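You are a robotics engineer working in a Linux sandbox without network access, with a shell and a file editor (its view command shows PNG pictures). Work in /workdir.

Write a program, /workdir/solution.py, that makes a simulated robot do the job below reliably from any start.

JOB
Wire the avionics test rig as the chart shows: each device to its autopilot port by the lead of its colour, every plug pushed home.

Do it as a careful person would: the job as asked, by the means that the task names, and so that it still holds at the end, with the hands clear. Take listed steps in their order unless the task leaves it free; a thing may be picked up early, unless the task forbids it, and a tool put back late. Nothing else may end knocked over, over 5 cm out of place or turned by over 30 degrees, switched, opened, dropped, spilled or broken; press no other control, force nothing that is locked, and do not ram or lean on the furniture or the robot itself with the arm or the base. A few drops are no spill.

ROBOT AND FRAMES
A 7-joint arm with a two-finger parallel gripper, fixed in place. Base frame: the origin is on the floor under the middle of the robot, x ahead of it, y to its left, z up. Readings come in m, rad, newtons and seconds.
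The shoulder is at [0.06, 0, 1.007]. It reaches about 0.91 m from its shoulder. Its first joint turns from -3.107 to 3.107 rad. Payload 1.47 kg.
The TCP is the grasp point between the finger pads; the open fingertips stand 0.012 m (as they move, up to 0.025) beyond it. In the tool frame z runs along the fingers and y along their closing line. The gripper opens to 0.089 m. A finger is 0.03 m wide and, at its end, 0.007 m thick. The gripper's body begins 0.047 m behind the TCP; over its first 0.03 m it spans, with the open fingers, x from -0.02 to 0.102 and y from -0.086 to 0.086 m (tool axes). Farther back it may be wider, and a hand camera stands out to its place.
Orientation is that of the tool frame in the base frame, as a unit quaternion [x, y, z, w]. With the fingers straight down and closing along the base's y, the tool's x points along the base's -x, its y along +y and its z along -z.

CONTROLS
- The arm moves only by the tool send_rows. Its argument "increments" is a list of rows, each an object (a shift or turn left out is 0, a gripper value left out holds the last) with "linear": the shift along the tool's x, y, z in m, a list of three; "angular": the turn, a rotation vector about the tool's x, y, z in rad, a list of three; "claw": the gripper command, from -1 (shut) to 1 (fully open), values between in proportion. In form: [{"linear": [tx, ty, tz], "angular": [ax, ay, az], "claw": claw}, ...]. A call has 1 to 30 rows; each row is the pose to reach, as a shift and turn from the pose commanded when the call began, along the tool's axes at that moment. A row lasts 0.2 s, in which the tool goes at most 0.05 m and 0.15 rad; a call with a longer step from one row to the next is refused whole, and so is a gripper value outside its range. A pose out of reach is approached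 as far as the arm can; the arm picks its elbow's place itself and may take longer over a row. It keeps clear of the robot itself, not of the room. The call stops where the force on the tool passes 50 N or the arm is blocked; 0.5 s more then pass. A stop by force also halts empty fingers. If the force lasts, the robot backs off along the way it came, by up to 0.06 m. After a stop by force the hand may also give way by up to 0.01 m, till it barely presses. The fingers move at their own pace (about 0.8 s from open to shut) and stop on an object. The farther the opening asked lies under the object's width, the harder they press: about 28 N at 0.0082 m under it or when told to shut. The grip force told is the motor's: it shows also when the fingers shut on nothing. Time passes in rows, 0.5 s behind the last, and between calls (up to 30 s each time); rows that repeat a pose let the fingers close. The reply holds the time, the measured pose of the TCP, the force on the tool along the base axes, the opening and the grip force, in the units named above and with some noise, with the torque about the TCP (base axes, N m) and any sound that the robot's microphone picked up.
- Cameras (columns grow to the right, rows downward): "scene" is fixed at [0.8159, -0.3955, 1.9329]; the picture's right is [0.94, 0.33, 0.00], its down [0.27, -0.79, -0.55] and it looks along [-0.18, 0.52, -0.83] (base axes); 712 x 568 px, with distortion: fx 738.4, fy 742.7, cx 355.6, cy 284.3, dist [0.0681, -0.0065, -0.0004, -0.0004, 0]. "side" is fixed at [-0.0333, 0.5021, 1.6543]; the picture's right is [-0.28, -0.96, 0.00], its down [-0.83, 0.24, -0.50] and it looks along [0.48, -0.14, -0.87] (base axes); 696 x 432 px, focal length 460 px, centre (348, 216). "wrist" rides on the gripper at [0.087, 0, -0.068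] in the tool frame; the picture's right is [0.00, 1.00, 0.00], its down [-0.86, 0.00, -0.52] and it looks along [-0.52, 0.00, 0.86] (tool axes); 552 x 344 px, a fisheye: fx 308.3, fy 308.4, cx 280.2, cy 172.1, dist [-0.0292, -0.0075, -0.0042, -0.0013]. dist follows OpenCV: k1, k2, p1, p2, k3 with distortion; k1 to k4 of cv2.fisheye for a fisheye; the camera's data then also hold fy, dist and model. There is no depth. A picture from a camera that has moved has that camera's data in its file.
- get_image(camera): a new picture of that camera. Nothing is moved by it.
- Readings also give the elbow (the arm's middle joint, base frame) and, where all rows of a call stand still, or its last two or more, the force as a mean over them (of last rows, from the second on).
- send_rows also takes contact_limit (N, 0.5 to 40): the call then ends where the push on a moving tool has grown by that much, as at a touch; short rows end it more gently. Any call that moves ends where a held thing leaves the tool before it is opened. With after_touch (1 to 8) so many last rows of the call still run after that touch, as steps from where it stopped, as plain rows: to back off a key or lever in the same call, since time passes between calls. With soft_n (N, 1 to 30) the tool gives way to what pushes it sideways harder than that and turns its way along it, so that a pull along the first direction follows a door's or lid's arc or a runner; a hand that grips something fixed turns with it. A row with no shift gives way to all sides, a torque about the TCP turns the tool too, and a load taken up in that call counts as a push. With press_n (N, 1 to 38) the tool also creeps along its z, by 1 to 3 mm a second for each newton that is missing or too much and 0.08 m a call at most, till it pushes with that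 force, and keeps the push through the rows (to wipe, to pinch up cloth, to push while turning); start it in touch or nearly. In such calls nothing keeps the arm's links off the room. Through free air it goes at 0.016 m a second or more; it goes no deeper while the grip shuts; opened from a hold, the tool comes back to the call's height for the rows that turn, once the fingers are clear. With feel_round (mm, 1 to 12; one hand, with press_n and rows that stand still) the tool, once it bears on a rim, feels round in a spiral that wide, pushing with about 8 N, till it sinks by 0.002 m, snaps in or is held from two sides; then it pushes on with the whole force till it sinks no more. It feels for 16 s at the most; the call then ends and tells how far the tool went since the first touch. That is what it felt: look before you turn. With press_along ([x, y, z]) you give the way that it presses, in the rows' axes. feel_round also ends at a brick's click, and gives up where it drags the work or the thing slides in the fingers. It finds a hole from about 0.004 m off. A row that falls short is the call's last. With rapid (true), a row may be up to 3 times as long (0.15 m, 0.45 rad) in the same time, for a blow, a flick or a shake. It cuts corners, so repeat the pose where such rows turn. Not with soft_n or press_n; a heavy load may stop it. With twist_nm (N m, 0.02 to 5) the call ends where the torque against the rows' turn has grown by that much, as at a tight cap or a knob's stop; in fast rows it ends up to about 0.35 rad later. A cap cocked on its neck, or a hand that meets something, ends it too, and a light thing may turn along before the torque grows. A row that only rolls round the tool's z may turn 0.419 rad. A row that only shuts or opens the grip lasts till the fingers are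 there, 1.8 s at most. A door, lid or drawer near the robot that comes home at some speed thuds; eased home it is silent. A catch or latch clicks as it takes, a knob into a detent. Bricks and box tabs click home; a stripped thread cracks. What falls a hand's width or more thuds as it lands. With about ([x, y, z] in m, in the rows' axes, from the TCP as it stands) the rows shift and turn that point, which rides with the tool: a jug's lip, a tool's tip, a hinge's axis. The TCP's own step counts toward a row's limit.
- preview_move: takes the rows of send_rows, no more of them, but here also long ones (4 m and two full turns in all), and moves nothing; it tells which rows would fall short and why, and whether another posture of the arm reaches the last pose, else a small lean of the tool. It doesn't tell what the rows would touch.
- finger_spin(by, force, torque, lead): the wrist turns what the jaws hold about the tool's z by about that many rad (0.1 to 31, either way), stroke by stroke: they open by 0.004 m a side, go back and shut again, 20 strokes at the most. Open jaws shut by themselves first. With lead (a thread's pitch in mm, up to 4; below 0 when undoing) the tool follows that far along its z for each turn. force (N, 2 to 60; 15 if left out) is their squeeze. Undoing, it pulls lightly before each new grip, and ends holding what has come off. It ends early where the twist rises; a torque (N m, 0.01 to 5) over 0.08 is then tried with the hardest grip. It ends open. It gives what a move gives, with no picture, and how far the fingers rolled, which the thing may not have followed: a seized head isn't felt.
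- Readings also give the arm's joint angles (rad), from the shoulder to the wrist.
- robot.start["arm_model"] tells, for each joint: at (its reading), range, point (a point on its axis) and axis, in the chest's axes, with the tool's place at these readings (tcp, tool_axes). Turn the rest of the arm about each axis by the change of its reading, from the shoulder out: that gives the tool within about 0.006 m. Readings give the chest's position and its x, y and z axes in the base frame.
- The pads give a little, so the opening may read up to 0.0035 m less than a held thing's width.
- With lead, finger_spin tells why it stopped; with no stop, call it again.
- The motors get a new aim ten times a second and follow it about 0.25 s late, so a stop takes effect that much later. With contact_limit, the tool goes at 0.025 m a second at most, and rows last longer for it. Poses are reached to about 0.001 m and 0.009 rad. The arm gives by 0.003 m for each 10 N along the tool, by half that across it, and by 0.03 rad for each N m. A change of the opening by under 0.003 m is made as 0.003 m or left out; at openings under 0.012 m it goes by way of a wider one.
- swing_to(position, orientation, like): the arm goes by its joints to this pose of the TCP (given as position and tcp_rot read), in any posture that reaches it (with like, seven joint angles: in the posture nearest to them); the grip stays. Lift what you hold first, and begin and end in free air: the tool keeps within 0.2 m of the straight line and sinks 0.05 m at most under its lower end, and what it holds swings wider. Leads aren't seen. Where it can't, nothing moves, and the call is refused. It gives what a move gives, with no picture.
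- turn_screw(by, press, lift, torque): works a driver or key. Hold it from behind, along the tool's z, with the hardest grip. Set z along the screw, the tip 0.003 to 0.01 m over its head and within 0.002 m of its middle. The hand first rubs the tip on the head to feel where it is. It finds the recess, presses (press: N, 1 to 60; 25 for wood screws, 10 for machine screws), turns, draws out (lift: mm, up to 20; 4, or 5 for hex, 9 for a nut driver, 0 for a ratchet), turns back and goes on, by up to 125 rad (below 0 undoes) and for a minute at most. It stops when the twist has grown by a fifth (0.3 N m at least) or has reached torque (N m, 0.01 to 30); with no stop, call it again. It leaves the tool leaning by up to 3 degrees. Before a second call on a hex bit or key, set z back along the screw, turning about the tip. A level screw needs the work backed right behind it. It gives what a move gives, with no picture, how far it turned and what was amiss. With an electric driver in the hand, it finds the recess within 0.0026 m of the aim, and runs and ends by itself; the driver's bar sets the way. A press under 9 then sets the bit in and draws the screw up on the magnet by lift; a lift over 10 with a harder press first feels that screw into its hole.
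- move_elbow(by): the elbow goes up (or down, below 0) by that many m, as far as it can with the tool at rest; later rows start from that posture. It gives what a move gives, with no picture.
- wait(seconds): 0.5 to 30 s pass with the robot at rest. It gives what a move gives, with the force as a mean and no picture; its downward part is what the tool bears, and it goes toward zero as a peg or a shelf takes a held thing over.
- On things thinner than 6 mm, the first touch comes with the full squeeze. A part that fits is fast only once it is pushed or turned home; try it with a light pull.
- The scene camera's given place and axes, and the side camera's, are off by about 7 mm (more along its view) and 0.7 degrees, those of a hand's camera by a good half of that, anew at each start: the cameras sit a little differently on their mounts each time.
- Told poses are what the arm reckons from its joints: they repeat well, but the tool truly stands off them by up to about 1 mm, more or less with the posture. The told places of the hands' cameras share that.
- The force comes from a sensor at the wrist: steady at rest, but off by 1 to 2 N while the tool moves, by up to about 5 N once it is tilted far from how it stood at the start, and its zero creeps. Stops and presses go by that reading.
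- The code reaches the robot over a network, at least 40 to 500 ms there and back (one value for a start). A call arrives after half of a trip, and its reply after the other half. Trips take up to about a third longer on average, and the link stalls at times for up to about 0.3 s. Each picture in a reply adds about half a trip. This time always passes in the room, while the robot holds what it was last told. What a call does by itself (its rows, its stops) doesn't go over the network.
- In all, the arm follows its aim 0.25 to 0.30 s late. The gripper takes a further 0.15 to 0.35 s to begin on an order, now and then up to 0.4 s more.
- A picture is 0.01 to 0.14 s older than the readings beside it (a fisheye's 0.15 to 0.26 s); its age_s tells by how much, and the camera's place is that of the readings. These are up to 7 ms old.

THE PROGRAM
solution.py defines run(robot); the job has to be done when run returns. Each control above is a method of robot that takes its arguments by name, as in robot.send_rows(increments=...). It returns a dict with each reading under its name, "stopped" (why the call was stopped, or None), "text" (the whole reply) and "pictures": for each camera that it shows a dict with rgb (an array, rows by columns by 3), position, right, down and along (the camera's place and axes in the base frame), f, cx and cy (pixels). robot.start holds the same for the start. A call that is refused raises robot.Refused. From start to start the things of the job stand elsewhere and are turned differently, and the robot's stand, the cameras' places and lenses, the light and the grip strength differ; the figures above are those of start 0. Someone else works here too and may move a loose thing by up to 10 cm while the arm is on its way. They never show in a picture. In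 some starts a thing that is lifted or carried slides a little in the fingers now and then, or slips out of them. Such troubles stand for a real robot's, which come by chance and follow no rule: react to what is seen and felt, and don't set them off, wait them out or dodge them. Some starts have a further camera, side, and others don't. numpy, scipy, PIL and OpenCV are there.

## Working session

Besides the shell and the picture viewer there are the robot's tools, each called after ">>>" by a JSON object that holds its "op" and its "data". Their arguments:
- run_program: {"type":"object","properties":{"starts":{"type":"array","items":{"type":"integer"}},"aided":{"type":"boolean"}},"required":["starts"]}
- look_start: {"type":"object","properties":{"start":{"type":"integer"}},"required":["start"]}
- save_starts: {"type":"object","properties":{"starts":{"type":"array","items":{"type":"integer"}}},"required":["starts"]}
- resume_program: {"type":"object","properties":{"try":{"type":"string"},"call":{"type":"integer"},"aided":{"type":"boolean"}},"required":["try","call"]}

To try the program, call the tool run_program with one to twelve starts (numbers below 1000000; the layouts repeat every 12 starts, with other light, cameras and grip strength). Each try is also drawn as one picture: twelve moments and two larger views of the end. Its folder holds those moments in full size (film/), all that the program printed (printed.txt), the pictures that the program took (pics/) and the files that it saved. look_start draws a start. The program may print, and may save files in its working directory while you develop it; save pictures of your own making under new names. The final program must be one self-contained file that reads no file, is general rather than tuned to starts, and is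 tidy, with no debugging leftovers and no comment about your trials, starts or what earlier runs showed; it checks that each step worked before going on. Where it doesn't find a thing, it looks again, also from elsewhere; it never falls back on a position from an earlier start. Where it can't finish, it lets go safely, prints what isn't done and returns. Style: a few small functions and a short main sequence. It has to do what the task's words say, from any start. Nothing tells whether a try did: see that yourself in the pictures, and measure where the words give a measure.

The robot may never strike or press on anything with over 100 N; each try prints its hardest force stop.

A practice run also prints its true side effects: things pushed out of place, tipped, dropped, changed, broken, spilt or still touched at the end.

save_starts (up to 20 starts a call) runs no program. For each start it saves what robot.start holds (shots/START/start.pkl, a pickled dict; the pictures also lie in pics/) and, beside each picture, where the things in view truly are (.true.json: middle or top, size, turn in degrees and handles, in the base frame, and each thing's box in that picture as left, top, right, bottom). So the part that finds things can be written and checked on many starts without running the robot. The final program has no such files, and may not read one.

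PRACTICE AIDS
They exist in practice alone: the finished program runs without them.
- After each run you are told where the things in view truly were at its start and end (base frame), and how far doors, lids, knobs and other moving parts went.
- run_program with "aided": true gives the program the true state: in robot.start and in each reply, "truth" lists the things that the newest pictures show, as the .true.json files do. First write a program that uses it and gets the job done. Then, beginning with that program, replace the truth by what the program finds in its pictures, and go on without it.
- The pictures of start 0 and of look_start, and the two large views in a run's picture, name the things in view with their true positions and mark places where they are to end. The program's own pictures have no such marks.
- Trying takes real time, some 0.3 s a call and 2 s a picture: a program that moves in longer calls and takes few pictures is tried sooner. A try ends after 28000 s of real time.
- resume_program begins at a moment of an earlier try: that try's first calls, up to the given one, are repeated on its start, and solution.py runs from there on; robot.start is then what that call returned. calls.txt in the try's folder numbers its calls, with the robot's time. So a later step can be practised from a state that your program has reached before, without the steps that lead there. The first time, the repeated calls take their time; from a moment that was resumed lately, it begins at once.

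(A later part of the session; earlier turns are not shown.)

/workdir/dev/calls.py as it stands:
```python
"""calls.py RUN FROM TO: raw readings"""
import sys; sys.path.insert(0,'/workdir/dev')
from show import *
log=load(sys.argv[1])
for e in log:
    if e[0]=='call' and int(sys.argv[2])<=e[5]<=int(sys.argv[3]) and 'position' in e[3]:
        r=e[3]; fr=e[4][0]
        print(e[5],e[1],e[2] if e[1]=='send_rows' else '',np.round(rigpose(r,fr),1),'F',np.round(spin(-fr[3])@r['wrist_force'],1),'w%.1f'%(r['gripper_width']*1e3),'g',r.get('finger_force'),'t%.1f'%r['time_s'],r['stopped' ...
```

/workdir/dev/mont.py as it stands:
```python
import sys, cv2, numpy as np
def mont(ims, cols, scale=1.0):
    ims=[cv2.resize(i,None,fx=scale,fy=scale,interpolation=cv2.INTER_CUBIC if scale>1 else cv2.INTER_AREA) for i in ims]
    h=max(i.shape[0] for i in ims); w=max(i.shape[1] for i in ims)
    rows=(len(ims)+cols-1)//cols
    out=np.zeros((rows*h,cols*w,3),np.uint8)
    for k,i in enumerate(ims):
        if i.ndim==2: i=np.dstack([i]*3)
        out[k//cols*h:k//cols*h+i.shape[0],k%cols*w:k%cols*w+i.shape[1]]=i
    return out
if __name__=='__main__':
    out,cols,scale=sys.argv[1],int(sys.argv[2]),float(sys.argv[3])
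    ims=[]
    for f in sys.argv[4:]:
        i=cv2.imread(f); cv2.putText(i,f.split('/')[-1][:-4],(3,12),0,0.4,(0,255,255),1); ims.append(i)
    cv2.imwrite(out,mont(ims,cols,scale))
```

>>> {"op": "run_program", "data": {"starts": [2,14,26,38,50,9,21,10,22,1,13,5], "aided": true}}

```text
start 2: the program ran to its end; ended at 753 s after 342 calls; force stops 0; side effects: none; picture: runs/026_start2/film.png
truly, at the start (base frame, m): orange lead middle [0.556, -0.276, 0.732]; orange plug middle [0.552, -0.096, 0.736], turned 1.0 degrees; orange plug middle [0.559, -0.455, 0.736], turned -179.0 degrees; yellow lead middle [0.673, -0.239, 0.732]; yellow plug middle [0.671, -0.059, 0.736], turned 1.0 degrees; yellow plug middle [0.675, -0.418, 0.736], turned -179.0 degrees; purple lead middle [0.51, -0.283, 0.732]; purple plug middle [0.509, -0.104, 0.736], turned 0.0 degrees; purple plug middle [0.511, -0.462, 0.736], turned -180.0 degrees; white lead middle [0.641, 0.12, 0.733]; white plug middle [0.675, 0.296, 0.736], turned -11.0 degrees; white plug middle [0.607, -0.056, 0.736], turned 169.0 degrees; blue lead middle [0.548, 0.179, 0.733]; blue plug middle [0.544, 0.357, 0.736], turned 0.0 degrees; blue plug middle [0.549, 0.001, 0.736], turned 178.0 degrees; green lead middle [0.645, 0.19, 0.733]
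truly, at the end (base frame, m): orange lead middle [0.618, 0.183, 0.744]; orange plug middle [0.697, 0.295, 0.76], turned -90.0 degrees; orange plug middle [0.697, 0.074, 0.76], turned -90.0 degrees; yellow lead middle [0.623, 0.117, 0.743]; yellow plug middle [0.697, 0.24, 0.76], turned -89.0 degrees; yellow plug middle [0.697, 0.002, 0.76], turned -91.0 degrees; purple lead middle [0.604, 0.109, 0.743]; purple plug middle [0.696, 0.185, 0.76], turned -89.0 degrees; purple plug middle [0.697, 0.037, 0.76], turned -89.0 degrees; white lead middle [0.624, 0.033, 0.743]; white plug middle [0.697, 0.13, 0.76], turned -90.0 degrees; white plug middle [0.697, -0.071, 0.76], turned -90.0 degrees; blue lead middle [0.607, -0.113, 0.745]; blue plug middle [0.697, -0.035, 0.76], turned -90.0 degrees; blue plug middle [0.697, -0.2, 0.76], turned -90.0 degrees; green lead middle [0.607, -0.188, 0.742]
{}
All leads are plugged in.
real 3857

start 14: the program ran to its end; ended at 906 s after 471 calls; force stops 0; side effects: none; picture: runs/026_start14/film.png
truly, at the start (base frame, m): orange lead middle [0.556, -0.276, 0.732]; orange plug middle [0.552, -0.096, 0.736], turned 1.0 degrees; orange plug middle [0.559, -0.455, 0.736], turned -179.0 degrees; yellow lead middle [0.673, -0.239, 0.732]; yellow plug middle [0.671, -0.059, 0.736], turned 1.0 degrees; yellow plug middle [0.675, -0.418, 0.736], turned -179.0 degrees; purple lead middle [0.51, -0.283, 0.732]; purple plug middle [0.509, -0.104, 0.736], turned 0.0 degrees; purple plug middle [0.511, -0.462, 0.736], turned -180.0 degrees; white lead middle [0.641, 0.12, 0.733]; white plug middle [0.675, 0.296, 0.736], turned -11.0 degrees; white plug middle [0.607, -0.056, 0.736], turned 169.0 degrees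; blue lead middle [0.548, 0.179, 0.733]; blue plug middle [0.544, 0.357, 0.736], turned 0.0 degrees; blue plug middle [0.549, 0.001, 0.736], turned 178.0 degrees; green lead middle [0.645, 0.19, 0.733]
truly, at the end (base frame, m): orange lead middle [0.608, 0.16, 0.741]; orange plug middle [0.696, 0.294, 0.76], turned -87.0 degrees; orange plug middle [0.586, -0.015, 0.74], turned -174.0 degrees; yellow lead middle [0.623, 0.117, 0.745]; yellow plug middle [0.697, 0.24, 0.76], turned -89.0 degrees; yellow plug middle [0.697, 0.001, 0.76], turned -90.0 degrees; purple lead middle [0.528, -0.268, 0.732]; purple plug middle [0.542, -0.092, 0.736], turned -5.0 degrees; purple plug middle [0.512, -0.443, 0.736], turned 174.0 degrees; white lead middle [0.616, 0.012, 0.742]; white plug middle [0.697, 0.13, 0.76], turned -90.0 degrees; white plug middle [0.697, -0.071, 0.76], turned -90.0 degrees; blue lead middle [0.625, -0.072, 0.752]; blue plug middle [0.696, -0.033, 0.76], turned -95.0 degrees; blue plug middle [0.696, -0.198, 0.76], turned -95.0 degrees; green lead middle [0.609, -0.184, 0.743]
{'order': 'white green yellow red blue orange purple', 'lane': {'red': -0.2}}
the yellow lead is caught
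planned (np.float64(-0.09499999999999989), np.float64(-0.365), np.float64(-1.8325957145940461))
the orange plug is hemmed in
the orange plug is hemmed in
the purple plug is hemmed in
the orange plug is hemmed in
the orange lead is caught
= step(hand, *args)
  File "solution.py", line 979, in advance
    return _advance0(hand, covers, setbacks)
  File "solution.py", line 900, in advance
    make_move(hand, move, overview, setbacks[move.plug.colour])
    ~~~~~~~~~^^^^^^^^^^^^^^^^^^^^^^^^^^^^^^^^^^^^^^^^^^^^^^^^^^
  File "solution.py", line 882, in make_move
    let_go(hand)
    ~~~~~~^^^^^^
  File "solution.py", line 1022, in g
    try: r = f(*a, **k)
             ~^^^^^^^^^
  File "solution.py", line 704, in let_go
    hand.jaws(np.clip(opening, 0.02, FULL_OPENING))
    ~~~~~~~~~^^^^^^^^^^^^^^^^^^^^^^^^^^^^^^^^^^^^^^
  File "solution.py", line 459, in jaws
    reply = self.robot.send_rows(increments=[{"claw": 2 * opening / FULL_OPENING - 1}])
  File "solution.py", line 997, in call
    if s.n > _MAXCALLS: raise RuntimeError('call budget')
                        ^^^^^^^^^^^^^^^^^^^^^^^^^^^^^^^^^
RuntimeError: call budget

real 4697

start 26: the program ran to its end; ended at 920 s after 364 calls; force stops 0; side effects: none; picture: runs/026_start26/film.png
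truly, at the start (base frame, m): orange lead middle [0.556, -0.276, 0.732]; orange plug middle [0.552, -0.096, 0.736], turned 1.0 degrees; orange plug middle [0.559, -0.455, 0.736], turned -179.0 degrees; yellow lead middle [0.673, -0.239, 0.732]; yellow plug middle [0.671, -0.059, 0.736], turned 1.0 degrees; yellow plug middle [0.675, -0.418, 0.736], turned -179.0 degrees; purple lead middle [0.51, -0.283, 0.732]; purple plug middle [0.509, -0.104, 0.736], turned 0.0 degrees; purple plug middle [0.511, -0.462, 0.736], turned -180.0 degrees; white lead middle [0.641, 0.12, 0.733]; white plug middle [0.675, 0.296, 0.736], turned -11.0 degrees; white plug middle [0.607, -0.056, 0.736], turned 169.0 degrees; blue lead middle [0.548, 0.179, 0.733]; blue plug middle [0.544, 0.357, 0.736], turned 0.0 degrees; blue plug middle [0.549, 0.001, 0.736], turned 178.0 degrees; green lead middle [0.645, 0.19, 0.733]
truly, at the end (base frame, m): orange lead middle [0.618, 0.183, 0.744]; orange plug middle [0.697, 0.295, 0.76], turned -90.0 degrees; orange plug middle [0.697, 0.074, 0.76], turned -90.0 degrees; yellow lead middle [0.622, 0.117, 0.743]; yellow plug middle [0.697, 0.24, 0.76], turned -89.0 degrees; yellow plug middle [0.697, 0.002, 0.76], turned -93.0 degrees; purple lead middle [0.606, 0.118, 0.744]; purple plug middle [0.697, 0.185, 0.76], turned -90.0 degrees; purple plug middle [0.697, 0.037, 0.76], turned -90.0 degrees; white lead middle [0.623, 0.035, 0.742]; white plug middle [0.697, 0.13, 0.76], turned -90.0 degrees; white plug middle [0.697, -0.071, 0.76], turned -90.0 degrees; blue lead middle [0.607, -0.111, 0.744]; blue plug middle [0.697, -0.035, 0.76], turned -90.0 degrees; blue plug middle [0.697, -0.2, 0.76], turned -90.0 degrees; green lead middle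 [0.607, -0.188, 0.742]
{'order': 'white green yellow orange blue red purple', 'lane': {'blue': -0.105}, 'between': True}
planned (np.float64(-0.205), np.float64(-0.165), np.float64(-0.7068583470577035))
All leads are plugged in.
real 4150

start 38: the program ran to its end; ended at 822 s after 358 calls; force stops 0; side effects: none; picture: runs/026_start38/film.png
truly, at the start (base frame, m): orange lead middle [0.556, -0.276, 0.732]; orange plug middle [0.552, -0.096, 0.736], turned 1.0 degrees; orange plug middle [0.559, -0.455, 0.736], turned -179.0 degrees; yellow lead middle [0.673, -0.239, 0.732]; yellow plug middle [0.671, -0.059, 0.736], turned 1.0 degrees; yellow plug middle [0.675, -0.418, 0.736], turned -179.0 degrees; purple lead middle [0.51, -0.283, 0.732]; purple plug middle [0.509, -0.104, 0.736], turned 0.0 degrees; purple plug middle [0.511, -0.462, 0.736], turned -180.0 degrees; white lead middle [0.641, 0.12, 0.733]; white plug middle [0.675, 0.296, 0.736], turned -11.0 degrees; white plug middle [0.607, -0.056, 0.736], turned 169.0 degrees; blue lead middle [0.548, 0.179, 0.733]; blue plug middle [0.544, 0.357, 0.736], turned 0.0 degrees; blue plug middle [0.549, 0.001, 0.736], turned 178.0 degrees; green lead middle [0.645, 0.19, 0.733]
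truly, at the end (base frame, m): orange lead middle [0.618, 0.184, 0.744]; orange plug middle [0.697, 0.295, 0.76], turned -89.0 degrees; orange plug middle [0.697, 0.073, 0.761], turned -90.0 degrees; yellow lead middle [0.623, 0.117, 0.743]; yellow plug middle [0.697, 0.24, 0.76], turned -90.0 degrees; yellow plug middle [0.697, 0.002, 0.76], turned -90.0 degrees; purple lead middle [0.606, 0.117, 0.744]; purple plug middle [0.697, 0.185, 0.76], turned -90.0 degrees; purple plug middle [0.697, 0.037, 0.76], turned -90.0 degrees; white lead middle [0.623, 0.036, 0.742]; white plug middle [0.697, 0.13, 0.76], turned -90.0 degrees; white plug middle [0.697, -0.071, 0.76], turned -90.0 degrees; blue lead middle [0.608, -0.115, 0.746]; blue plug middle [0.697, -0.035, 0.76], turned -90.0 degrees; blue plug middle [0.697, -0.2, 0.76], turned -90.0 degrees; green lead middle [0.609, -0.185, 0.742]
{'order': 'white green yellow red orange blue purple', 'inward': 'red'}
All leads are plugged in.
real 4090

start 50: the program ran to its end; ended at 972 s after 387 calls; force stops 0; side effects: none; picture: runs/026_start50/film.png
truly, at the start (base frame, m): orange lead middle [0.555, -0.276, 0.732]; orange plug middle [0.552, -0.097, 0.736], turned 1.0 degrees; orange plug middle [0.559, -0.455, 0.736], turned -179.0 degrees; yellow lead middle [0.673, -0.239, 0.732]; yellow plug middle [0.671, -0.06, 0.736], turned 1.0 degrees; yellow plug middle [0.675, -0.418, 0.736], turned -179.0 degrees; purple lead middle [0.51, -0.283, 0.732]; purple plug middle [0.509, -0.104, 0.736], turned 0.0 degrees; purple plug middle [0.511, -0.462, 0.736], turned -180.0 degrees; white lead middle [0.641, 0.12, 0.733]; white plug middle [0.675, 0.296, 0.736], turned -11.0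 degrees; white plug middle [0.607, -0.056, 0.736], turned 169.0 degrees; blue lead middle [0.548, 0.179, 0.733]; blue plug middle [0.544, 0.357, 0.736], turned 0.0 degrees; blue plug middle [0.549, 0.001, 0.736], turned 178.0 degrees; green lead middle [0.646, 0.19, 0.733]
truly, at the end (base frame, m): orange lead middle [0.618, 0.183, 0.744]; orange plug middle [0.697, 0.295, 0.76], turned -90.0 degrees; orange plug middle [0.697, 0.073, 0.76], turned -90.0 degrees; yellow lead middle [0.624, 0.116, 0.744]; yellow plug middle [0.697, 0.24, 0.76], turned -89.0 degrees; yellow plug middle [0.696, 0.001, 0.76], turned -90.0 degrees; purple lead middle [0.606, 0.118, 0.745]; purple plug middle [0.697, 0.185, 0.76], turned -90.0 degrees; purple plug middle [0.697, 0.037, 0.76], turned -90.0 degrees; white lead middle [0.654, 0.018, 0.745]; white plug middle [0.697, 0.13, 0.76], turned 90.0 degrees; white plug middle [0.697, -0.071, 0.76], turned 90.0 degrees; blue lead middle [0.608, -0.114, 0.744]; blue plug middle [0.697, -0.035, 0.76], turned -90.0 degrees; blue plug middle [0.697, -0.2, 0.76], turned -90.0 degrees; green lead middle [0.639, -0.16, 0.741]
{'order': 'green yellow white red orange blue purple'}
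the white plug lies on its side
All leads are plugged in.
real 4374

start 9: the program ran to its end; ended at 772 s after 366 calls; force stops 0; side effects: none; picture: runs/026_start9/film.png
truly, at the start (base frame, m): orange lead middle [0.553, -0.273, 0.732]; orange plug middle [0.55, -0.093, 0.736], turned 1.0 degrees; orange plug middle [0.556, -0.452, 0.736], turned -179.0 degrees; yellow lead middle [0.631, -0.244, 0.732]; yellow plug middle [0.666, -0.068, 0.736], turned -11.0 degrees; yellow plug middle [0.597, -0.42, 0.736], turned 169.0 degrees; purple lead middle [0.515, -0.249, 0.732]; purple plug middle [0.51, -0.069, 0.736], turned 2.0 degrees; purple plug middle [0.521, -0.428, 0.736], turned -178.0 degrees; white lead middle [0.561, 0.187, 0.732]; white plug middle [0.558, 0.366, 0.736], turned 1.0 degrees; white plug middle [0.564, 0.008, 0.736], turned -179.0 degrees; blue lead middle [0.559, 0.116, 0.737]; blue plug middle [0.539, 0.295, 0.736], turned 8.0 degrees; blue plug middle [0.59, -0.059, 0.736], turned -172.0 degrees; green lead middle [0.672, 0.211, 0.732]
truly, at the end (base frame, m): orange lead middle [0.617, 0.182, 0.746]; orange plug middle [0.697, 0.295, 0.76], turned -90.0 degrees; orange plug middle [0.697, 0.073, 0.76], turned -90.0 degrees; yellow lead middle [0.623, 0.119, 0.743]; yellow plug middle [0.697, 0.24, 0.76], turned -89.0 degrees; yellow plug middle [0.697, 0.001, 0.76], turned -91.0 degrees; purple lead middle [0.606, 0.116, 0.743]; purple plug middle [0.697, 0.185, 0.76], turned -90.0 degrees; purple plug middle [0.697, 0.037, 0.76], turned -90.0 degrees; white lead middle [0.613, 0.03, 0.746]; white plug middle [0.697, 0.13, 0.76], turned -90.0 degrees; white plug middle [0.697, -0.071, 0.76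], turned -90.0 degrees; blue lead middle [0.608, -0.115, 0.748]; blue plug middle [0.697, -0.035, 0.76], turned -90.0 degrees; blue plug middle [0.697, -0.2, 0.76], turned -90.0 degrees; green lead middle [0.609, -0.18, 0.742]
{}
All leads are plugged in.
real 3720

start 21: the program ran to its end; ended at 806 s after 353 calls; force stops 0; side effects: none; picture: runs/026_start21/film.png
truly, at the start (base frame, m): orange lead middle [0.553, -0.273, 0.732]; orange plug middle [0.55, -0.093, 0.736], turned 1.0 degrees; orange plug middle [0.556, -0.452, 0.736], turned -179.0 degrees; yellow lead middle [0.631, -0.244, 0.732]; yellow plug middle [0.666, -0.068, 0.736], turned -11.0 degrees; yellow plug middle [0.597, -0.42, 0.736], turned 169.0 degrees; purple lead middle [0.515, -0.249, 0.732]; purple plug middle [0.51, -0.069, 0.736], turned 2.0 degrees; purple plug middle [0.521, -0.428, 0.736], turned -178.0 degrees; white lead middle [0.561, 0.187, 0.732]; white plug middle [0.558, 0.366, 0.736], turned 1.0 degrees; white plug middle [0.564, 0.008, 0.736], turned -179.0 degrees; blue lead middle [0.559, 0.116, 0.737]; blue plug middle [0.539, 0.295, 0.736], turned 8.0 degrees; blue plug middle [0.59, -0.059, 0.736], turned -172.0 degrees; green lead middle [0.672, 0.211, 0.732]
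truly, at the end (base frame, m): orange lead middle [0.617, 0.182, 0.744]; orange plug middle [0.696, 0.295, 0.76], turned -89.0 degrees; orange plug middle [0.697, 0.073, 0.76], turned -90.0 degrees; yellow lead middle [0.623, 0.119, 0.743]; yellow plug middle [0.697, 0.24, 0.76], turned -89.0 degrees; yellow plug middle [0.697, 0.001, 0.76], turned -91.0 degrees; purple lead middle [0.606, 0.116, 0.745]; purple plug middle [0.697, 0.185, 0.76], turned -90.0 degrees; purple plug middle [0.697, 0.037, 0.76], turned -90.0 degrees; white lead middle [0.613, 0.03, 0.745]; white plug middle [0.697, 0.13, 0.76], turned -90.0 degrees; white plug middle [0.697, -0.071, 0.76], turned -90.0 degrees; blue lead middle [0.608, -0.115, 0.748]; blue plug middle [0.697, -0.035, 0.76], turned -90.0 degrees; blue plug middle [0.697, -0.2, 0.76], turned -90.0 degrees; green lead middle [0.609, -0.18, 0.742]
{'order': 'green yellow red orange blue white purple'}
All leads are plugged in.
real 3728

start 10: the program ran to its end; ended at 1011 s after 409 calls; force stops 0; side effects: none; picture: runs/026_start10/film.png
truly, at the start (base frame, m): orange lead middle [0.219, -0.5, 0.732]; orange plug middle [0.377, -0.414, 0.736], turned -61.0 degrees; orange plug middle [0.062, -0.585, 0.736], turned 119.0 degrees; yellow lead middle [0.216, -0.504, 0.733]; yellow plug middle [0.323, -0.376, 0.736], turned -58.0 degrees; yellow plug middle [0.114, -0.636, 0.736], turned 123.0 degrees; purple lead middle [0.166, -0.418, 0.732]; purple plug middle [0.298, -0.297, 0.736], turned -48.0 degrees; purple plug middle [0.034, -0.539, 0.736], turned 132.0 degrees; white lead middle [0.514, -0.149, 0.732]; white plug middle [0.64, -0.022, 0.736], turned -45.0 degrees; white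 plug middle [0.387, -0.275, 0.736], turned 135.0 degrees; blue lead middle [0.48, -0.124, 0.732]; blue plug middle [0.6, 0.009, 0.736], turned -42.0 degrees; blue plug middle [0.36, -0.257, 0.736], turned 138.0 degrees; green lead middle [0.571, -0.219, 0.732]
truly, at the end (base frame, m): orange lead middle [0.53, -0.202, 0.743]; orange plug middle [0.666, -0.178, 0.76], turned -135.0 degrees; orange plug middle [0.509, -0.335, 0.76], turned -135.0 degrees; yellow lead middle [0.492, -0.254, 0.744]; yellow plug middle [0.627, -0.217, 0.76], turned -135.0 degrees; yellow plug middle [0.458, -0.386, 0.76], turned -136.0 degrees; purple lead middle [0.475, -0.24, 0.744]; purple plug middle [0.589, -0.256, 0.76], turned -135.0 degrees; purple plug middle [0.484, -0.361, 0.76], turned -135.0 degrees; white lead middle [0.422, -0.305, 0.743]; white plug middle [0.55, -0.295, 0.76], turned -135.0 degrees; white plug middle [0.407, -0.437, 0.76], turned -135.0 degrees; blue lead middle [0.314, -0.403, 0.745]; blue plug middle [0.433, -0.412, 0.76], turned -135.0 degrees; blue plug middle [0.316, -0.528, 0.76], turned -135.0 degrees; green lead middle [0.27, -0.454, 0.742]
{}
All leads are plugged in.
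real 4558

start 22: the program ran to its end; ended at 843 s after 396 calls; force stops 0; side effects: none; picture: runs/026_start22/film.png
truly, at the start (base frame, m): orange lead middle [0.219, -0.5, 0.732]; orange plug middle [0.377, -0.414, 0.736], turned -61.0 degrees; orange plug middle [0.062, -0.585, 0.736], turned 119.0 degrees; yellow lead middle [0.216, -0.504, 0.733]; yellow plug middle [0.323, -0.376, 0.736], turned -58.0 degrees; yellow plug middle [0.114, -0.636, 0.736], turned 123.0 degrees; purple lead middle [0.166, -0.418, 0.732]; purple plug middle [0.298, -0.297, 0.736], turned -48.0 degrees; purple plug middle [0.034, -0.539, 0.736], turned 132.0 degrees; white lead middle [0.514, -0.149, 0.732]; white plug middle [0.64, -0.022, 0.736], turned -45.0 degrees; white plug middle [0.387, -0.275, 0.736], turned 135.0 degrees; blue lead middle [0.48, -0.124, 0.732]; blue plug middle [0.6, 0.009, 0.736], turned -42.0 degrees; blue plug middle [0.36, -0.257, 0.736], turned 138.0 degrees; green lead middle [0.571, -0.219, 0.732]
truly, at the end (base frame, m): orange lead middle [0.533, -0.212, 0.741]; orange plug middle [0.666, -0.178, 0.76], turned -135.0 degrees; orange plug middle [0.509, -0.335, 0.76], turned -135.0 degrees; yellow lead middle [0.494, -0.251, 0.747]; yellow plug middle [0.627, -0.217, 0.76], turned -135.0 degrees; yellow plug middle [0.458, -0.386, 0.76], turned -135.0 degrees; purple lead middle [0.475, -0.24, 0.745]; purple plug middle [0.588, -0.256, 0.76], turned -135.0 degrees; purple plug middle [0.484, -0.361, 0.76], turned -135.0 degrees; white lead middle [0.423, -0.305, 0.744]; white plug middle [0.549, -0.295, 0.76], turned -134.0 degrees; white plug middle [0.407, -0.437, 0.76], turned -135.0 degrees; blue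 lead middle [0.315, -0.403, 0.744]; blue plug middle [0.433, -0.412, 0.76], turned -135.0 degrees; blue plug middle [0.316, -0.528, 0.76], turned -135.0 degrees; green lead middle [0.253, -0.472, 0.741]
{'order': 'green yellow red orange white blue purple'}
All leads are plugged in.
real 4429

start 1: the program ran to its end; ended at 967 s after 471 calls; force stops 0; side effects: rig yellow lead a is still touched; picture: runs/026_start1/film.png
truly, at the start (base frame, m): orange lead middle [0.748, 0.13, 0.732]; orange plug middle [0.61, 0.245, 0.736], turned 50.0 degrees; orange plug middle [0.886, 0.016, 0.736], turned -130.0 degrees; yellow lead middle [0.669, 0.095, 0.732]; yellow plug middle [0.549, 0.228, 0.736], turned 42.0 degrees; yellow plug middle [0.79, -0.037, 0.736], turned -138.0 degrees; purple lead middle [0.616, 0.04, 0.732]; purple plug middle [0.48, 0.158, 0.736], turned 49.0 degrees; purple plug middle [0.751, -0.077, 0.736], turned -131.0 degrees; white lead middle [0.334, 0.381, 0.732]; white plug middle [0.208, 0.508, 0.736], turned 45.0 degrees; white plug middle [0.461, 0.254, 0.736], turned -135.0 degrees; blue lead middle [0.295, 0.363, 0.732]; blue plug middle [0.166, 0.487, 0.736], turned 46.0 degrees; blue plug middle [0.424, 0.238, 0.736], turned -134.0 degrees; green lead middle [0.453, 0.432, 0.732]
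truly, at the end (base frame, m): orange lead middle [0.415, 0.419, 0.755]; orange plug middle [0.356, 0.559, 0.76], turned -41.0 degrees; orange plug middle [0.512, 0.401, 0.761], turned -40.0 degrees; yellow lead middle [0.667, 0.077, 0.732]; yellow plug middle [0.562, 0.204, 0.738], turned 33.0 degrees; yellow plug middle [0.79, -0.037, 0.736], turned -138.0 degrees; purple lead middle [0.616, 0.04, 0.732]; purple plug middle [0.48, 0.158, 0.736], turned 49.0 degrees; purple plug middle [0.751, -0.077, 0.736], turned -131.0 degrees; white lead middle [0.488, 0.31, 0.745]; white plug middle [0.472, 0.443, 0.76], turned -44.0 degrees; white plug middle [0.614, 0.301, 0.76], turned -45.0 degrees; blue lead middle [0.59, 0.2, 0.745]; blue plug middle [0.588, 0.326, 0.76], turned -44.0 degrees; blue plug middle [0.705, 0.21, 0.76], turned -44.0 degrees; green lead middle [0.633, 0.214, 0.748]
{'kink': 'green'}
 ends 0.026
 taut True [-0.11558392  0.10360526  0.04718112 -1.79083824  0.96612416]
the green plug lies on its side
the green plug lies on its side
the green plug lies on its side
the orange lead is caught
the green plug does not lie right in the fingers
the green plug does not lie right in the fingers
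= step(hand, *args)
  File "solution.py", line 979, in advance
    return _advance0(hand, covers, setbacks)
  File "solution.py", line 900, in advance
    make_move(hand, move, overview, setbacks[move.plug.colour])
    ~~~~~~~~~^^^^^^^^^^^^^^^^^^^^^^^^^^^^^^^^^^^^^^^^^^^^^^^^^^
  File "solution.py", line 882, in make_move
    let_go(hand)
    ~~~~~~^^^^^^
  File "solution.py", line 1022, in g
    try: r = f(*a, **k)
             ~^^^^^^^^^
  File "solution.py", line 704, in let_go
    hand.jaws(np.clip(opening, 0.02, FULL_OPENING))
    ~~~~~~~~~^^^^^^^^^^^^^^^^^^^^^^^^^^^^^^^^^^^^^^
  File "solution.py", line 459, in jaws
    reply = self.robot.send_rows(increments=[{"claw": 2 * opening / FULL_OPENING - 1}])
  File "solution.py", line 997, in call
    if s.n > _MAXCALLS: raise RuntimeError('call budget')
                        ^^^^^^^^^^^^^^^^^^^^^^^^^^^^^^^^^
RuntimeError: call budget

real 4532

start 13: the program ran to its end; ended at 1050 s after 471 calls; force stops 0; side effects: none; picture: runs/026_start13/film.png
truly, at the start (base frame, m): orange lead middle [0.748, 0.13, 0.732]; orange plug middle [0.61, 0.245, 0.736], turned 50.0 degrees; orange plug middle [0.886, 0.016, 0.736], turned -130.0 degrees; yellow lead middle [0.669, 0.095, 0.732]; yellow plug middle [0.549, 0.228, 0.736], turned 42.0 degrees; yellow plug middle [0.79, -0.037, 0.736], turned -138.0 degrees; purple lead middle [0.616, 0.04, 0.732]; purple plug middle [0.48, 0.158, 0.736], turned 49.0 degrees; purple plug middle [0.751, -0.077, 0.736], turned -131.0 degrees; white lead middle [0.334, 0.381, 0.732]; white plug middle [0.208, 0.508, 0.736], turned 45.0 degrees; white plug middle [0.461, 0.254, 0.736], turned -135.0 degrees; blue lead middle [0.295, 0.363, 0.732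]; blue plug middle [0.166, 0.487, 0.736], turned 46.0 degrees; blue plug middle [0.424, 0.238, 0.736], turned -134.0 degrees; green lead middle [0.453, 0.432, 0.732]
truly, at the end (base frame, m): orange lead middle [0.379, 0.425, 0.743]; orange plug middle [0.355, 0.56, 0.76], turned -45.0 degrees; orange plug middle [0.511, 0.403, 0.76], turned -47.0 degrees; yellow lead middle [0.428, 0.382, 0.744]; yellow plug middle [0.394, 0.521, 0.76], turned -45.0 degrees; yellow plug middle [0.563, 0.352, 0.76], turned -45.0 degrees; purple lead middle [0.616, 0.04, 0.732]; purple plug middle [0.48, 0.158, 0.736], turned 49.0 degrees; purple plug middle [0.751, -0.077, 0.736], turned -131.0 degrees; white lead middle [0.481, 0.315, 0.744]; white plug middle [0.472, 0.443, 0.761], turned -45.0 degrees; white plug middle [0.614, 0.301, 0.76], turned -45.0 degrees; blue lead middle [0.579, 0.209, 0.746]; blue plug middle [0.588, 0.326, 0.76], turned -45.0 degrees; blue plug middle [0.705, 0.21, 0.76], turned -45.0 degrees; green lead middle [0.638, 0.151, 0.742]
{'kink': 'red'}
 ends 0.0265
 taut True [-0.11236293  0.02080773  0.04972409 -1.95431154  0.95432397]
the red plug lies on its side
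the red plug lies on its side
= step(hand, *args)
  File "solution.py", line 979, in advance
    return _advance0(hand, covers, setbacks)
  File "solution.py", line 900, in advance
    make_move(hand, move, overview, setbacks[move.plug.colour])
    ~~~~~~~~~^^^^^^^^^^^^^^^^^^^^^^^^^^^^^^^^^^^^^^^^^^^^^^^^^^
  File "solution.py", line 882, in make_move
    let_go(hand)
    ~~~~~~^^^^^^
  File "solution.py", line 1022, in g
    try: r = f(*a, **k)
             ~^^^^^^^^^
  File "solution.py", line 704, in let_go
    hand.jaws(np.clip(opening, 0.02, FULL_OPENING))
    ~~~~~~~~~^^^^^^^^^^^^^^^^^^^^^^^^^^^^^^^^^^^^^^
  File "solution.py", line 459, in jaws
    reply = self.robot.send_rows(increments=[{"claw": 2 * opening / FULL_OPENING - 1}])
  File "solution.py", line 997, in call
    if s.n > _MAXCALLS: raise RuntimeError('call budget')
                        ^^^^^^^^^^^^^^^^^^^^^^^^^^^^^^^^^
RuntimeError: call budget

real 4401

start 5: the program ran to its end; ended at 970 s after 419 calls; force stops 0; side effects: none; picture: runs/026_start5/film.png
truly, at the start (base frame, m): orange lead middle [0.419, -0.172, 0.732]; orange plug middle [0.419, 0.008, 0.736], turned 0.0 degrees; orange plug middle [0.42, -0.351, 0.736], turned -180.0 degrees; yellow lead middle [0.482, -0.165, 0.732]; yellow plug middle [0.489, 0.014, 0.736], turned -2.0 degrees; yellow plug middle [0.475, -0.344, 0.736], turned 178.0 degrees; purple lead middle [0.357, -0.157, 0.732]; purple plug middle [0.36, 0.022, 0.736], turned -1.0 degrees; purple plug middle [0.354, -0.336, 0.736], turned 179.0 degrees; white lead middle [0.418, 0.287, 0.732]; white plug middle [0.419, 0.466, 0.736], turned 0.0 degrees; white plug middle [0.417, 0.107, 0.736], turned 180.0 degrees; blue lead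 middle [0.346, 0.287, 0.732]; blue plug middle [0.345, 0.466, 0.736], turned 0.0 degrees; blue plug middle [0.347, 0.108, 0.736], turned -180.0 degrees; green lead middle [0.519, 0.268, 0.732]
truly, at the end (base frame, m): orange lead middle [0.468, 0.277, 0.743]; orange plug middle [0.547, 0.395, 0.76], turned -88.0 degrees; orange plug middle [0.546, 0.173, 0.76], turned -90.0 degrees; yellow lead middle [0.473, 0.218, 0.743]; yellow plug middle [0.547, 0.34, 0.76], turned -89.0 degrees; yellow plug middle [0.547, 0.102, 0.76], turned -91.0 degrees; purple lead middle [0.455, 0.216, 0.745]; purple plug middle [0.547, 0.285, 0.76], turned -90.0 degrees; purple plug middle [0.547, 0.137, 0.76], turned -90.0 degrees; white lead middle [0.464, 0.132, 0.744]; white plug middle [0.547, 0.23, 0.76], turned -89.0 degrees; white plug middle [0.547, 0.029, 0.76], turned -90.0 degrees; blue lead middle [0.457, -0.014, 0.746]; blue plug middle [0.547, 0.065, 0.761], turned -90.0 degrees; blue plug middle [0.547, -0.1, 0.76], turned -90.0 degrees; green lead middle [0.46, -0.086, 0.742]
{}
All leads are plugged in.
real 4182
```

```bash
cd /workdir; cp dev/sol.py dev/sol_v9.py; python dev/brief.py 026_start2 026_start14 026_start10 026_start22 026_start5 026_start1 026_start13 | sed -E 's/ h-?[0-9.]+,-?[0-9.]+,-?[0-9.]+ p-?[0-9]+//; s/\[snap x-[0-9]+\]/OK/; s/ w16.[01]//; s/^([0-9]+) [0-9]+s/\1/' | cut -c1-130
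```

```text
=== 026_start2 [0.7084 -0.0338 0.7298 0.0004] [0.0016 0.0030 0.0032 -0.0003 0.0079 -0.0131] floor -0.3 z 729.5 {'blue': ['red'], '
35 ELEVATOR ASIDE55 y(-38,-26,93°,1.37) E0 w25.8 down
51 ELEVATOR ASIDE43 y(-56,-14,93°,1.38) S0 down
67 5 w(-102,-20,-99°,1.52) S0 pull-135,-126 OK
86 MOTOR w(-60,228,75°,1.52) S0 pull-80,165 OK
104 COMPASS g(-65,47,-84°,1.46) S0 pull-65,-230 OK
123 7 g(-91,78,78°,1.48) S0 pull-80,-108 OK
141 ELEVATOR y(-58,-11,93°,1.39) E0 w25.8 down
157 ELEVATOR y(-76,16,93°,1.38) S0 pull-135,275 OK
176 3 y(-99,-31,-75°,1.41) S0 pull-80,36 OK
194 AILERON o(-158,-63,87°,1.42) S0 pull-55,330 OK
213 1 o(-118,29,-81°,1.40) S0 pull-80,108 OK
231 RUDDER p(-200,-70,90°,1.47) S0 pull-165,280 OK
250 2 p(-183,-62,-93°,1.47) S0 pull-80,72 OK
268 POWER r(-203,-9,-102°,1.45) S0 pull-125,-365 OK
287 6 r(-143,-13,75°,1.48) S0 pull-80,-72 OK
305 RADIO b(-159,33,-96°,1.45) S0 pull-175,-165 OK
324 4 b(-192,116,102°,1.48) S0 pull-80,0 OK
=== 026_start14 [0.7078 -0.0345 0.7290 -0.0011] [0.0001 -0.0045 0.0013 0.0007 0.0026 0.0034] floor 0.3 z 729.3 {'blue': ['red'], '
35 ELEVATOR ASIDE55 y(-38,-26,93°,1.41) E0 w26.4 down
51 ELEVATOR ASIDE40 y(-55,-12,93°,1.38) S0 down
67 5 w(-102,-20,-102°,1.53) S0 pull-135,-126 OK
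86 MOTOR w(-60,228,69°,1.52) S0 pull-80,165 OK
104 COMPASS g(-64,47,-84°,1.47) S0 pull-65,-230 OK P38
124 7 g(-91,78,78°,1.47) S0 pull-80,-108 OK
142 ELEVATOR y(-57,-10,96°,1.40) S0 pull-125,275 !carry:yellow lead is caught w16.1@150 STR(-120,-18,touch) down [pop x-120]
167 5 w(-56,-31,3°,1.51) S0 pull-80,-36 OK
185 ELEVATOR y(-115,-9,93°,1.35) S12 down
202 ELEVATOR y(-107,15,93°,1.39) S-6 pull-115,365 OK
221 3 y(-93,7,-69°,1.41) S0 pull-80,36 OK P38
240 POWER r(-202,-8,-105°,1.46) S0 pull-200,-305 OK
259 6 r(-177,6,78°,1.42) S12 down
276 6 r(-173,14,102°,1.44) S0 pull-80,-72 OK
294 RADIO b(-164,-31,-66°,1.44) S0 pull-165,-165 OK
312 4 b(-195,112,102°,1.47) S0 pull-80,0 OK
330 AILERON o(-144,-66,81°,1.25) !plan_grasp:plug is hemmed in w88.7@333
339 AILERON o(-144,-66,81°,1.26) !plan_grasp:plug is hemmed in w88.7@342
348 RUDDER ASIDE35 p(-162,-66,78°,1.30) !plan_grasp:plug is hemmed in w88.7@351
357 AILERON o(-144,-66,81°,1.27) E-9 w26.0 down
373 AILERON o(-117,-64,84°,1.21) S0 pull-85,330 OK
392 1 o(-136,-1,-111°,1.13) !plan_grasp:plug is hemmed in w88.7@395
401 1 o(-137,-1,-111°,1.13) S18 STOP(stopped in row 1: the hel) w16.4 down
419 1 o(-135,2,-105°,1.09) S25 down
436 1 o(-138,0,-111°,1.12) S0 w16.4 pull-80,108 !carry:orange lead is caught@444 STR(-114,43,touch) down
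454 1 o(-123,18,-90°,1.01) S-13 w16.7 down
471 1 !inspect:call budget w88.7@471 !let_go:call budget w88.7@471
=== 026_start10 [0.4397 -0.4197 0.7284 -0.7856] [0.0035 -0.0012 0.0026 0.0087 0.0036 0.0014] floor 0.9 z 729.3 {'orange': ['yellow
41 COMPASS g(-59,56,-93°,1.44) S0 pull-65,-230 OK
63 7 g(-80,78,84°,1.47) S0 pull-80,-108 OK
84 AILERON ASIDE35 o(-50,-43,72°,1.40) S0 down
103 POWER r(-19,68,-96°,1.39) E-3 w26.0 down
122 POWER r(-56,69,-99°,1.45) S0 pull-145,-305 OK
141 6 r(-133,-12,93°,1.46) S12 down
158 6 r(-137,-2,96°,1.46) S0 pull-80,-72 OK
176 AILERON ASIDE109 o(-59,-8,72°,1.38) S0 down
192 ELEVATOR y(-116,-52,78°,1.39) S0 pull-65,335 OK
211 3 y(-80,-20,-84°,1.40) S0 pull-80,36 OK
229 AILERON o(-60,99,75°,1.37) S0 pull-45,330 OK P38
248 1 o(-127,23,-93°,1.39) S12 down
265 1 o(-123,22,-99°,1.40) E3 w26.0 down
281 1 o(-107,17,-96°,1.38) S0 pull-80,108 OK
299 5 w(-140,65,-90°,1.46) S0 pull-145,-36 OK
317 MOTOR w(-159,254,93°,1.52) S0 pull-80,165 OK
335 RADIO b(-179,52,-87°,1.44) S0 pull-185,-225 OK
354 4 b(-196,105,90°,1.44) S0 pull-80,0 OK
372 RUDDER p(-180,-17,84°,1.45) S0 pull-175,280 OK
391 2 p(-190,-63,-99°,1.45) S0 pull-80,72 OK
=== 026_start22 [0.4401 -0.4193 0.7283 -0.7843] [-0.0018 0.0026 -0.0055 0.0038 0.0006 0.0101] floor 0.9 z 729.2 {'orange': ['yello
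41 COMPASS g(-59,57,-93°,1.45) S0 w15.9 pull-65,-230 OK
63 7 g(-79,78,84°,1.48) S0 w15.9 pull-80,-108 OK
84 POWER ASIDE-98 r(-19,68,-99°,1.35) E-6 w26.0 down
100 POWER ASIDE-46 r(-57,17,-99°,1.46) S0 w15.9 down
116 ELEVATOR y(-115,-54,75°,1.39) S0 w15.9 pull-155,275 OK P38
136 3 y(-151,-43,-96°,1.40) S0 w15.9 pull-80,36 OK
154 AILERON ASIDE-109 o(-51,-28,-6°,1.40) S0 w15.9 down
171 POWER r(-84,0,-99°,1.46) S0 w15.9 pull-145,-305 OK P38
191 6 r(-116,-8,87°,1.44) S0 w15.9 pull-80,-72 OK
209 AILERON o(-73,-137,-51°,1.39) S-13 w16.4 down
231 AILERON o(-89,-112,-45°,1.40) S0 w15.9 pull-45,360 OK P38
251 1 o(-75,46,-66°,1.23) S-13 w15.9 down
268 1 o(-64,87,-42°,1.37) S0 w15.9 pull-80,108 OK
286 5 w(-141,64,-87°,1.51) S0 w15.9 pull-145,-36 OK
304 MOTOR w(-157,255,93°,1.51) S0 w15.9 pull-80,165 OK
322 RADIO b(-178,52,-84°,1.44) S0 w15.9 pull-185,-225 OK
341 4 b(-199,103,90°,1.45) S0 w16.4 pull-80,0 OK
359 RUDDER p(-182,-17,84°,1.49) S0 w15.9 pull-175,280 OK
378 2 p(-190,-63,-99°,1.49) S0 w15.9 pull-80,72 OK
=== 026_start5 [0.5599 0.0647 0.7282 -0.0025] [-0.0011 0.0001 0.0035 0.0048 0.0044 0.0024] floor 0.2 z 728.4 {}
47 COMPASS g(-46,25,-93°,1.42) S0 pull-75,-350 OK
72 7 g(-49,22,99°,1.49) S0 pull-80,-108 OK
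96 POWER ASIDE-84 r(-81,57,-87°,1.44) S0 down
118 POWER ASIDE-38 r(-83,8,-87°,1.41) S0 down
140 ELEVATOR y(-71,-53,87°,1.34) S0 pull-45,275 OK
165 3 y(-66,-36,-84°,1.36) S0 pull-80,36 OK
189 POWER r(-88,7,-87°,1.41) S0 pull-55,-365 OK
214 6 r(-78,-3,87°,1.43) S0 pull-80,-72 OK
238 AILERON o(-143,-61,78°,1.36) S0 pull-45,330 OK
257 1 o(-131,12,-90°,1.38) S18 down
274 1 o(-126,10,-96°,1.36) E9 w26.0 down
290 1 o(-104,6,-96°,1.34) S0 pull-80,108 OK
308 5 w(-143,47,-84°,1.47) S0 pull-145,-36 OK
326 MOTOR w(-158,254,93°,1.49) S0 pull-80,165 OK
344 RUDDER p(-199,-44,87°,1.45) S0 pull-185,280 OK P38
364 2 p(-192,-63,-102°,1.42) S0 pull-80,72 OK
382 RADIO b(-212,44,-90°,1.43) S0 pull-175,-225 OK
401 4 b(-189,115,102°,1.48) S0 pull-80,0 OK
=== 026_start1 [0.5983 0.3356 0.7299 0.7847] [0.0003 0.0014 0.0030 -0.0068 0.0047 -0.0046] floor -0.5 z 729.4 {}
35 AILERON ASIDE32 o(-54,-75,96°,1.42) S0 down
51 AILERON ASIDE22 o(-58,-65,96°,1.44) S0 down
67 COMPASS g(-53,-8,-96°,1.50) S0 pull-95,-350 OK g(-65,32,87°,1.47)
104 7 g(-121,65,6°,1.30) S0 w13.1 STR(-120,112,touch) down
123 7 g(-118,97,105°,1.30) S-6 w13.1 STR(-115,106,touch) down
142 7 g(-115,100,102°,1.31) E0 w26.0 ROLL
158 7 g(-108,101,102°,1.33) S0 w13.1 STR(-107,114,touch) down
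177 AILERON o(-58,-67,96°,1.44) S0 w16.3 pull-95,330 OK
196 1 o(-84,0,-87°,1.41) S0 pull-80,108 !carry:orange lead is caught w16.1@204 STR(-83,-16,touch) down
216 1 o(-64,-8,-96°,1.37) E-12 w26.0 down
232 1 o(-86,6,-102°,1.38) S-6 pull-80,108 OK
250 POWER r(-86,63,-87°,1.45) S0 pull-75,-305 OK P38
270 6 r(-94,-2,81°,1.47) S0 pull-80,-72 OK
288 7 g(-43,106,99°,1.27) E3 !take:right in the fingers w34.5@295
302 5 w(-153,40,-90°,1.48) S0 pull-155,-36 OK
320 MOTOR w(-166,254,96°,1.52) S0 pull-80,165 OK
338 RADIO b(-191,54,-87°,1.47) S0 pull-185,-225 OK
357 4 b(-191,117,102°,1.46) S0 pull-80,0 OK
375 7 g(-44,104,102°,1.25) E6 STOP(stopped in row 1: the hel) !take:right in the fingers w5.5@383
390 7 g(-45,108,108°,1.28) S25 down
411 7 g(-71,81,108°,1.35) S-13 down
428 7 g(-71,79,108°,1.36) S-13 down
445 7 g(-70,78,108°,1.35) S-6 pull-80,-108 OK
463 ELEVATOR y(-113,-45,78°,1.26) S-13 !set_down:call budget w16.1@471 !let_go:call budget w16.1@471
=== 026_start13 [0.5970 0.3367 0.7292 0.7840] [-0.0035 0.0010 -0.0017 0.0037 0.0027 -0.0002] floor 0.1 z 729.3 {}
47 AILERON ASIDE30 o(-54,-75,96°,1.40) S0 down
69 AILERON ASIDE23 o(-59,-67,96°,1.43) S0 down
91 COMPASS g(-53,-8,-96°,1.43) S0 pull-95,-350 OK
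116 7 g(-64,33,87°,1.45) S-6 pull-80,-108 OK
140 AILERON o(-58,-68,96°,1.41) S0 pull-85,330 OK
165 1 o(-101,28,-78°,1.37) E-9 w26.1 down
187 1 o(-133,94,-75°,1.39) S0 pull-80,108 OK
211 POWER r(-87,61,-87°,1.42) S0 pull-75,-305 OK r(-95,2,78°,1.44)
260 6 r(-121,-14,-6°,1.37) S-6 w13.7 STR(-116,28,touch) down
285 6 r(-103,26,105°,1.41) S0 w13.3 STR(-102,42,touch) down
310 6 r(-85,32,102°,1.48) E0 w26.5 ROLL
332 6 r(-77,32,96°,1.44) S0 pull-80,-72 OK
356 ELEVATOR y(-112,-44,84°,1.40) S0 pull-115,275 OK
375 3 y(-141,-29,-96°,1.35) S0 pull-80,36 OK
393 5 w(-154,40,-90°,1.44) S0 pull-155,-36 OK
411 MOTOR w(-166,253,96°,1.49) S0 pull-80,165 OK
429 RADIO b(-191,54,-87°,1.41) S0 pull-185,-225 OK
448 4 b(-190,117,105°,1.48) S0 pull-80,0 OK
466 RUDDER p(-208,-44,93°,1.47) S0 !take:call budget w25.7@471 !let_go:call budget w25.7@471
```

```bash
cd /workdir; python dev/calls.py 026_start14 143 166 | cut -c1-150; python dev/pv.py tmp/a.png 3 026_start14:143:h 026_start2:142:h 026_start14:163:s 2>&1 | tail -3; python dev/sv.py tmp/a.png 3 026_start14 0 12
```

```text
143 swing_to  [-53.8 -65.3 100.1  92.9  15. ] F [-0.1  0.5 -0.5] w88.3 g 0.0 t278.1  
144 wait  [-54.  -65.2 100.3  92.9  15. ] F [-0.1  0.5 -0.7] w88.3 g 0.0 t279.1  
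146 send_rows {} [-56.5 -18.1  86.2  96.2   6.2] F [0.2 0.2 0. ] w26.0 g 0.0 t281.2  
147 send_rows {} [-56.5 -18.4  62.3  96.2   6.1] F [-0.   0.2  0. ] w26.0 g 0.1 t281.9  
148 send_rows {'contact_limit': 3} [-56.3 -18.4  31.   96.2   6.2] F [-0.   0.1 -0.1] w26.0 g 0.1 t283.9  
149 send_rows {} [-56.3 -18.4  31.   95.7   6.1] F [-0.   0.1 -0.1] w16.1 g 28.2 t285.1  
150 send_rows {'contact_limit': 7} [-119.8  -18.2   76.1   95.9    5.8] F [ 3.   0.5 -1.2] w16.1 g 28.3 t289.9 stopped in row 8: the force on the tool
151 send_rows {'contact_limit': 6} [-119.8  -18.5   76.5   96.     5.9] F [ 3.5  0.3 -1.3] w16.1 g 27.7 t291.1  
152 send_rows {'contact_limit': 3} [-119.9  -19.    31.2   96.     5.9] F [2.2 0.7 0.1] w16.1 g 27.9 t293.7  
153 send_rows {} [-120.7  -18.    30.4   96.     5.9] F [2.1 0.5 0.2] w23.9 g 0.0 t294.9  
154 send_rows {'contact_limit': 5} [-119.   -17.8   98.4   96.3    5.9] F [ 4.4  0.4 -2.5] w23.9 g 0.1 t298.6 stopped in row 8: the force on the tool 
155 send_rows {} [-119.6  -18.5   98.    96.5    5.9] F [ 0.1  0.2 -0.1] w49.6 g 0.1 t300.4  pop
156 send_rows {'contact_limit': 5} [-121.4  -19.4  120.    95.9    5.8] F [-0.1  0.2 -0.2] w49.3 g 0.1 t301.9  
157 send_rows {} [-119.8  -19.6  149.8   95.8    5.9] F [ 0.1  0.2 -0.5] w49.3 g 0.2 t303.1  
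158 swing_to  [-1.401e+02  2.000e-01  2.998e+02 -0.000e+00  1.520e+01] F [ 0.2 -0.8 -0.1] w49.3 g 0.0 t305.8  
159 send_rows {} [-1.400e+02  1.000e-01  2.997e+02 -0.000e+00  1.520e+01] F [ 0.3 -0.8  0. ] w88.7 g 0.0 t307.2  
160 wait  [-1.400e+02  1.000e-01  2.997e+02 -0.000e+00  1.520e+01] F [ 0.2 -0.7  0. ] w88.7 g 0.0 t308.2  
162 swing_to  [-1.403e+02  2.491e+02  3.004e+02  2.000e-01  1.510e+01] F [ 0.2 -0.8  0. ] w88.7 g 0.0 t311.4  
163 wait  [-1.403e+02  2.491e+02  3.003e+02  2.000e-01  1.510e+01] F [ 0.1 -0.8  0. ] w88.7 g 0.0 t312.5  
165 swing_to  [-139.2 -249.2  299.7    0.    14.8] F [ 0.2 -0.8 -0.1] w88.7 g 0.1 t316.4  
166 wait  [-139.2 -249.4  299.7    0.    14.8] F [ 0.1 -0.8 -0.1] w88.7 g 0.1 t317.5  
```

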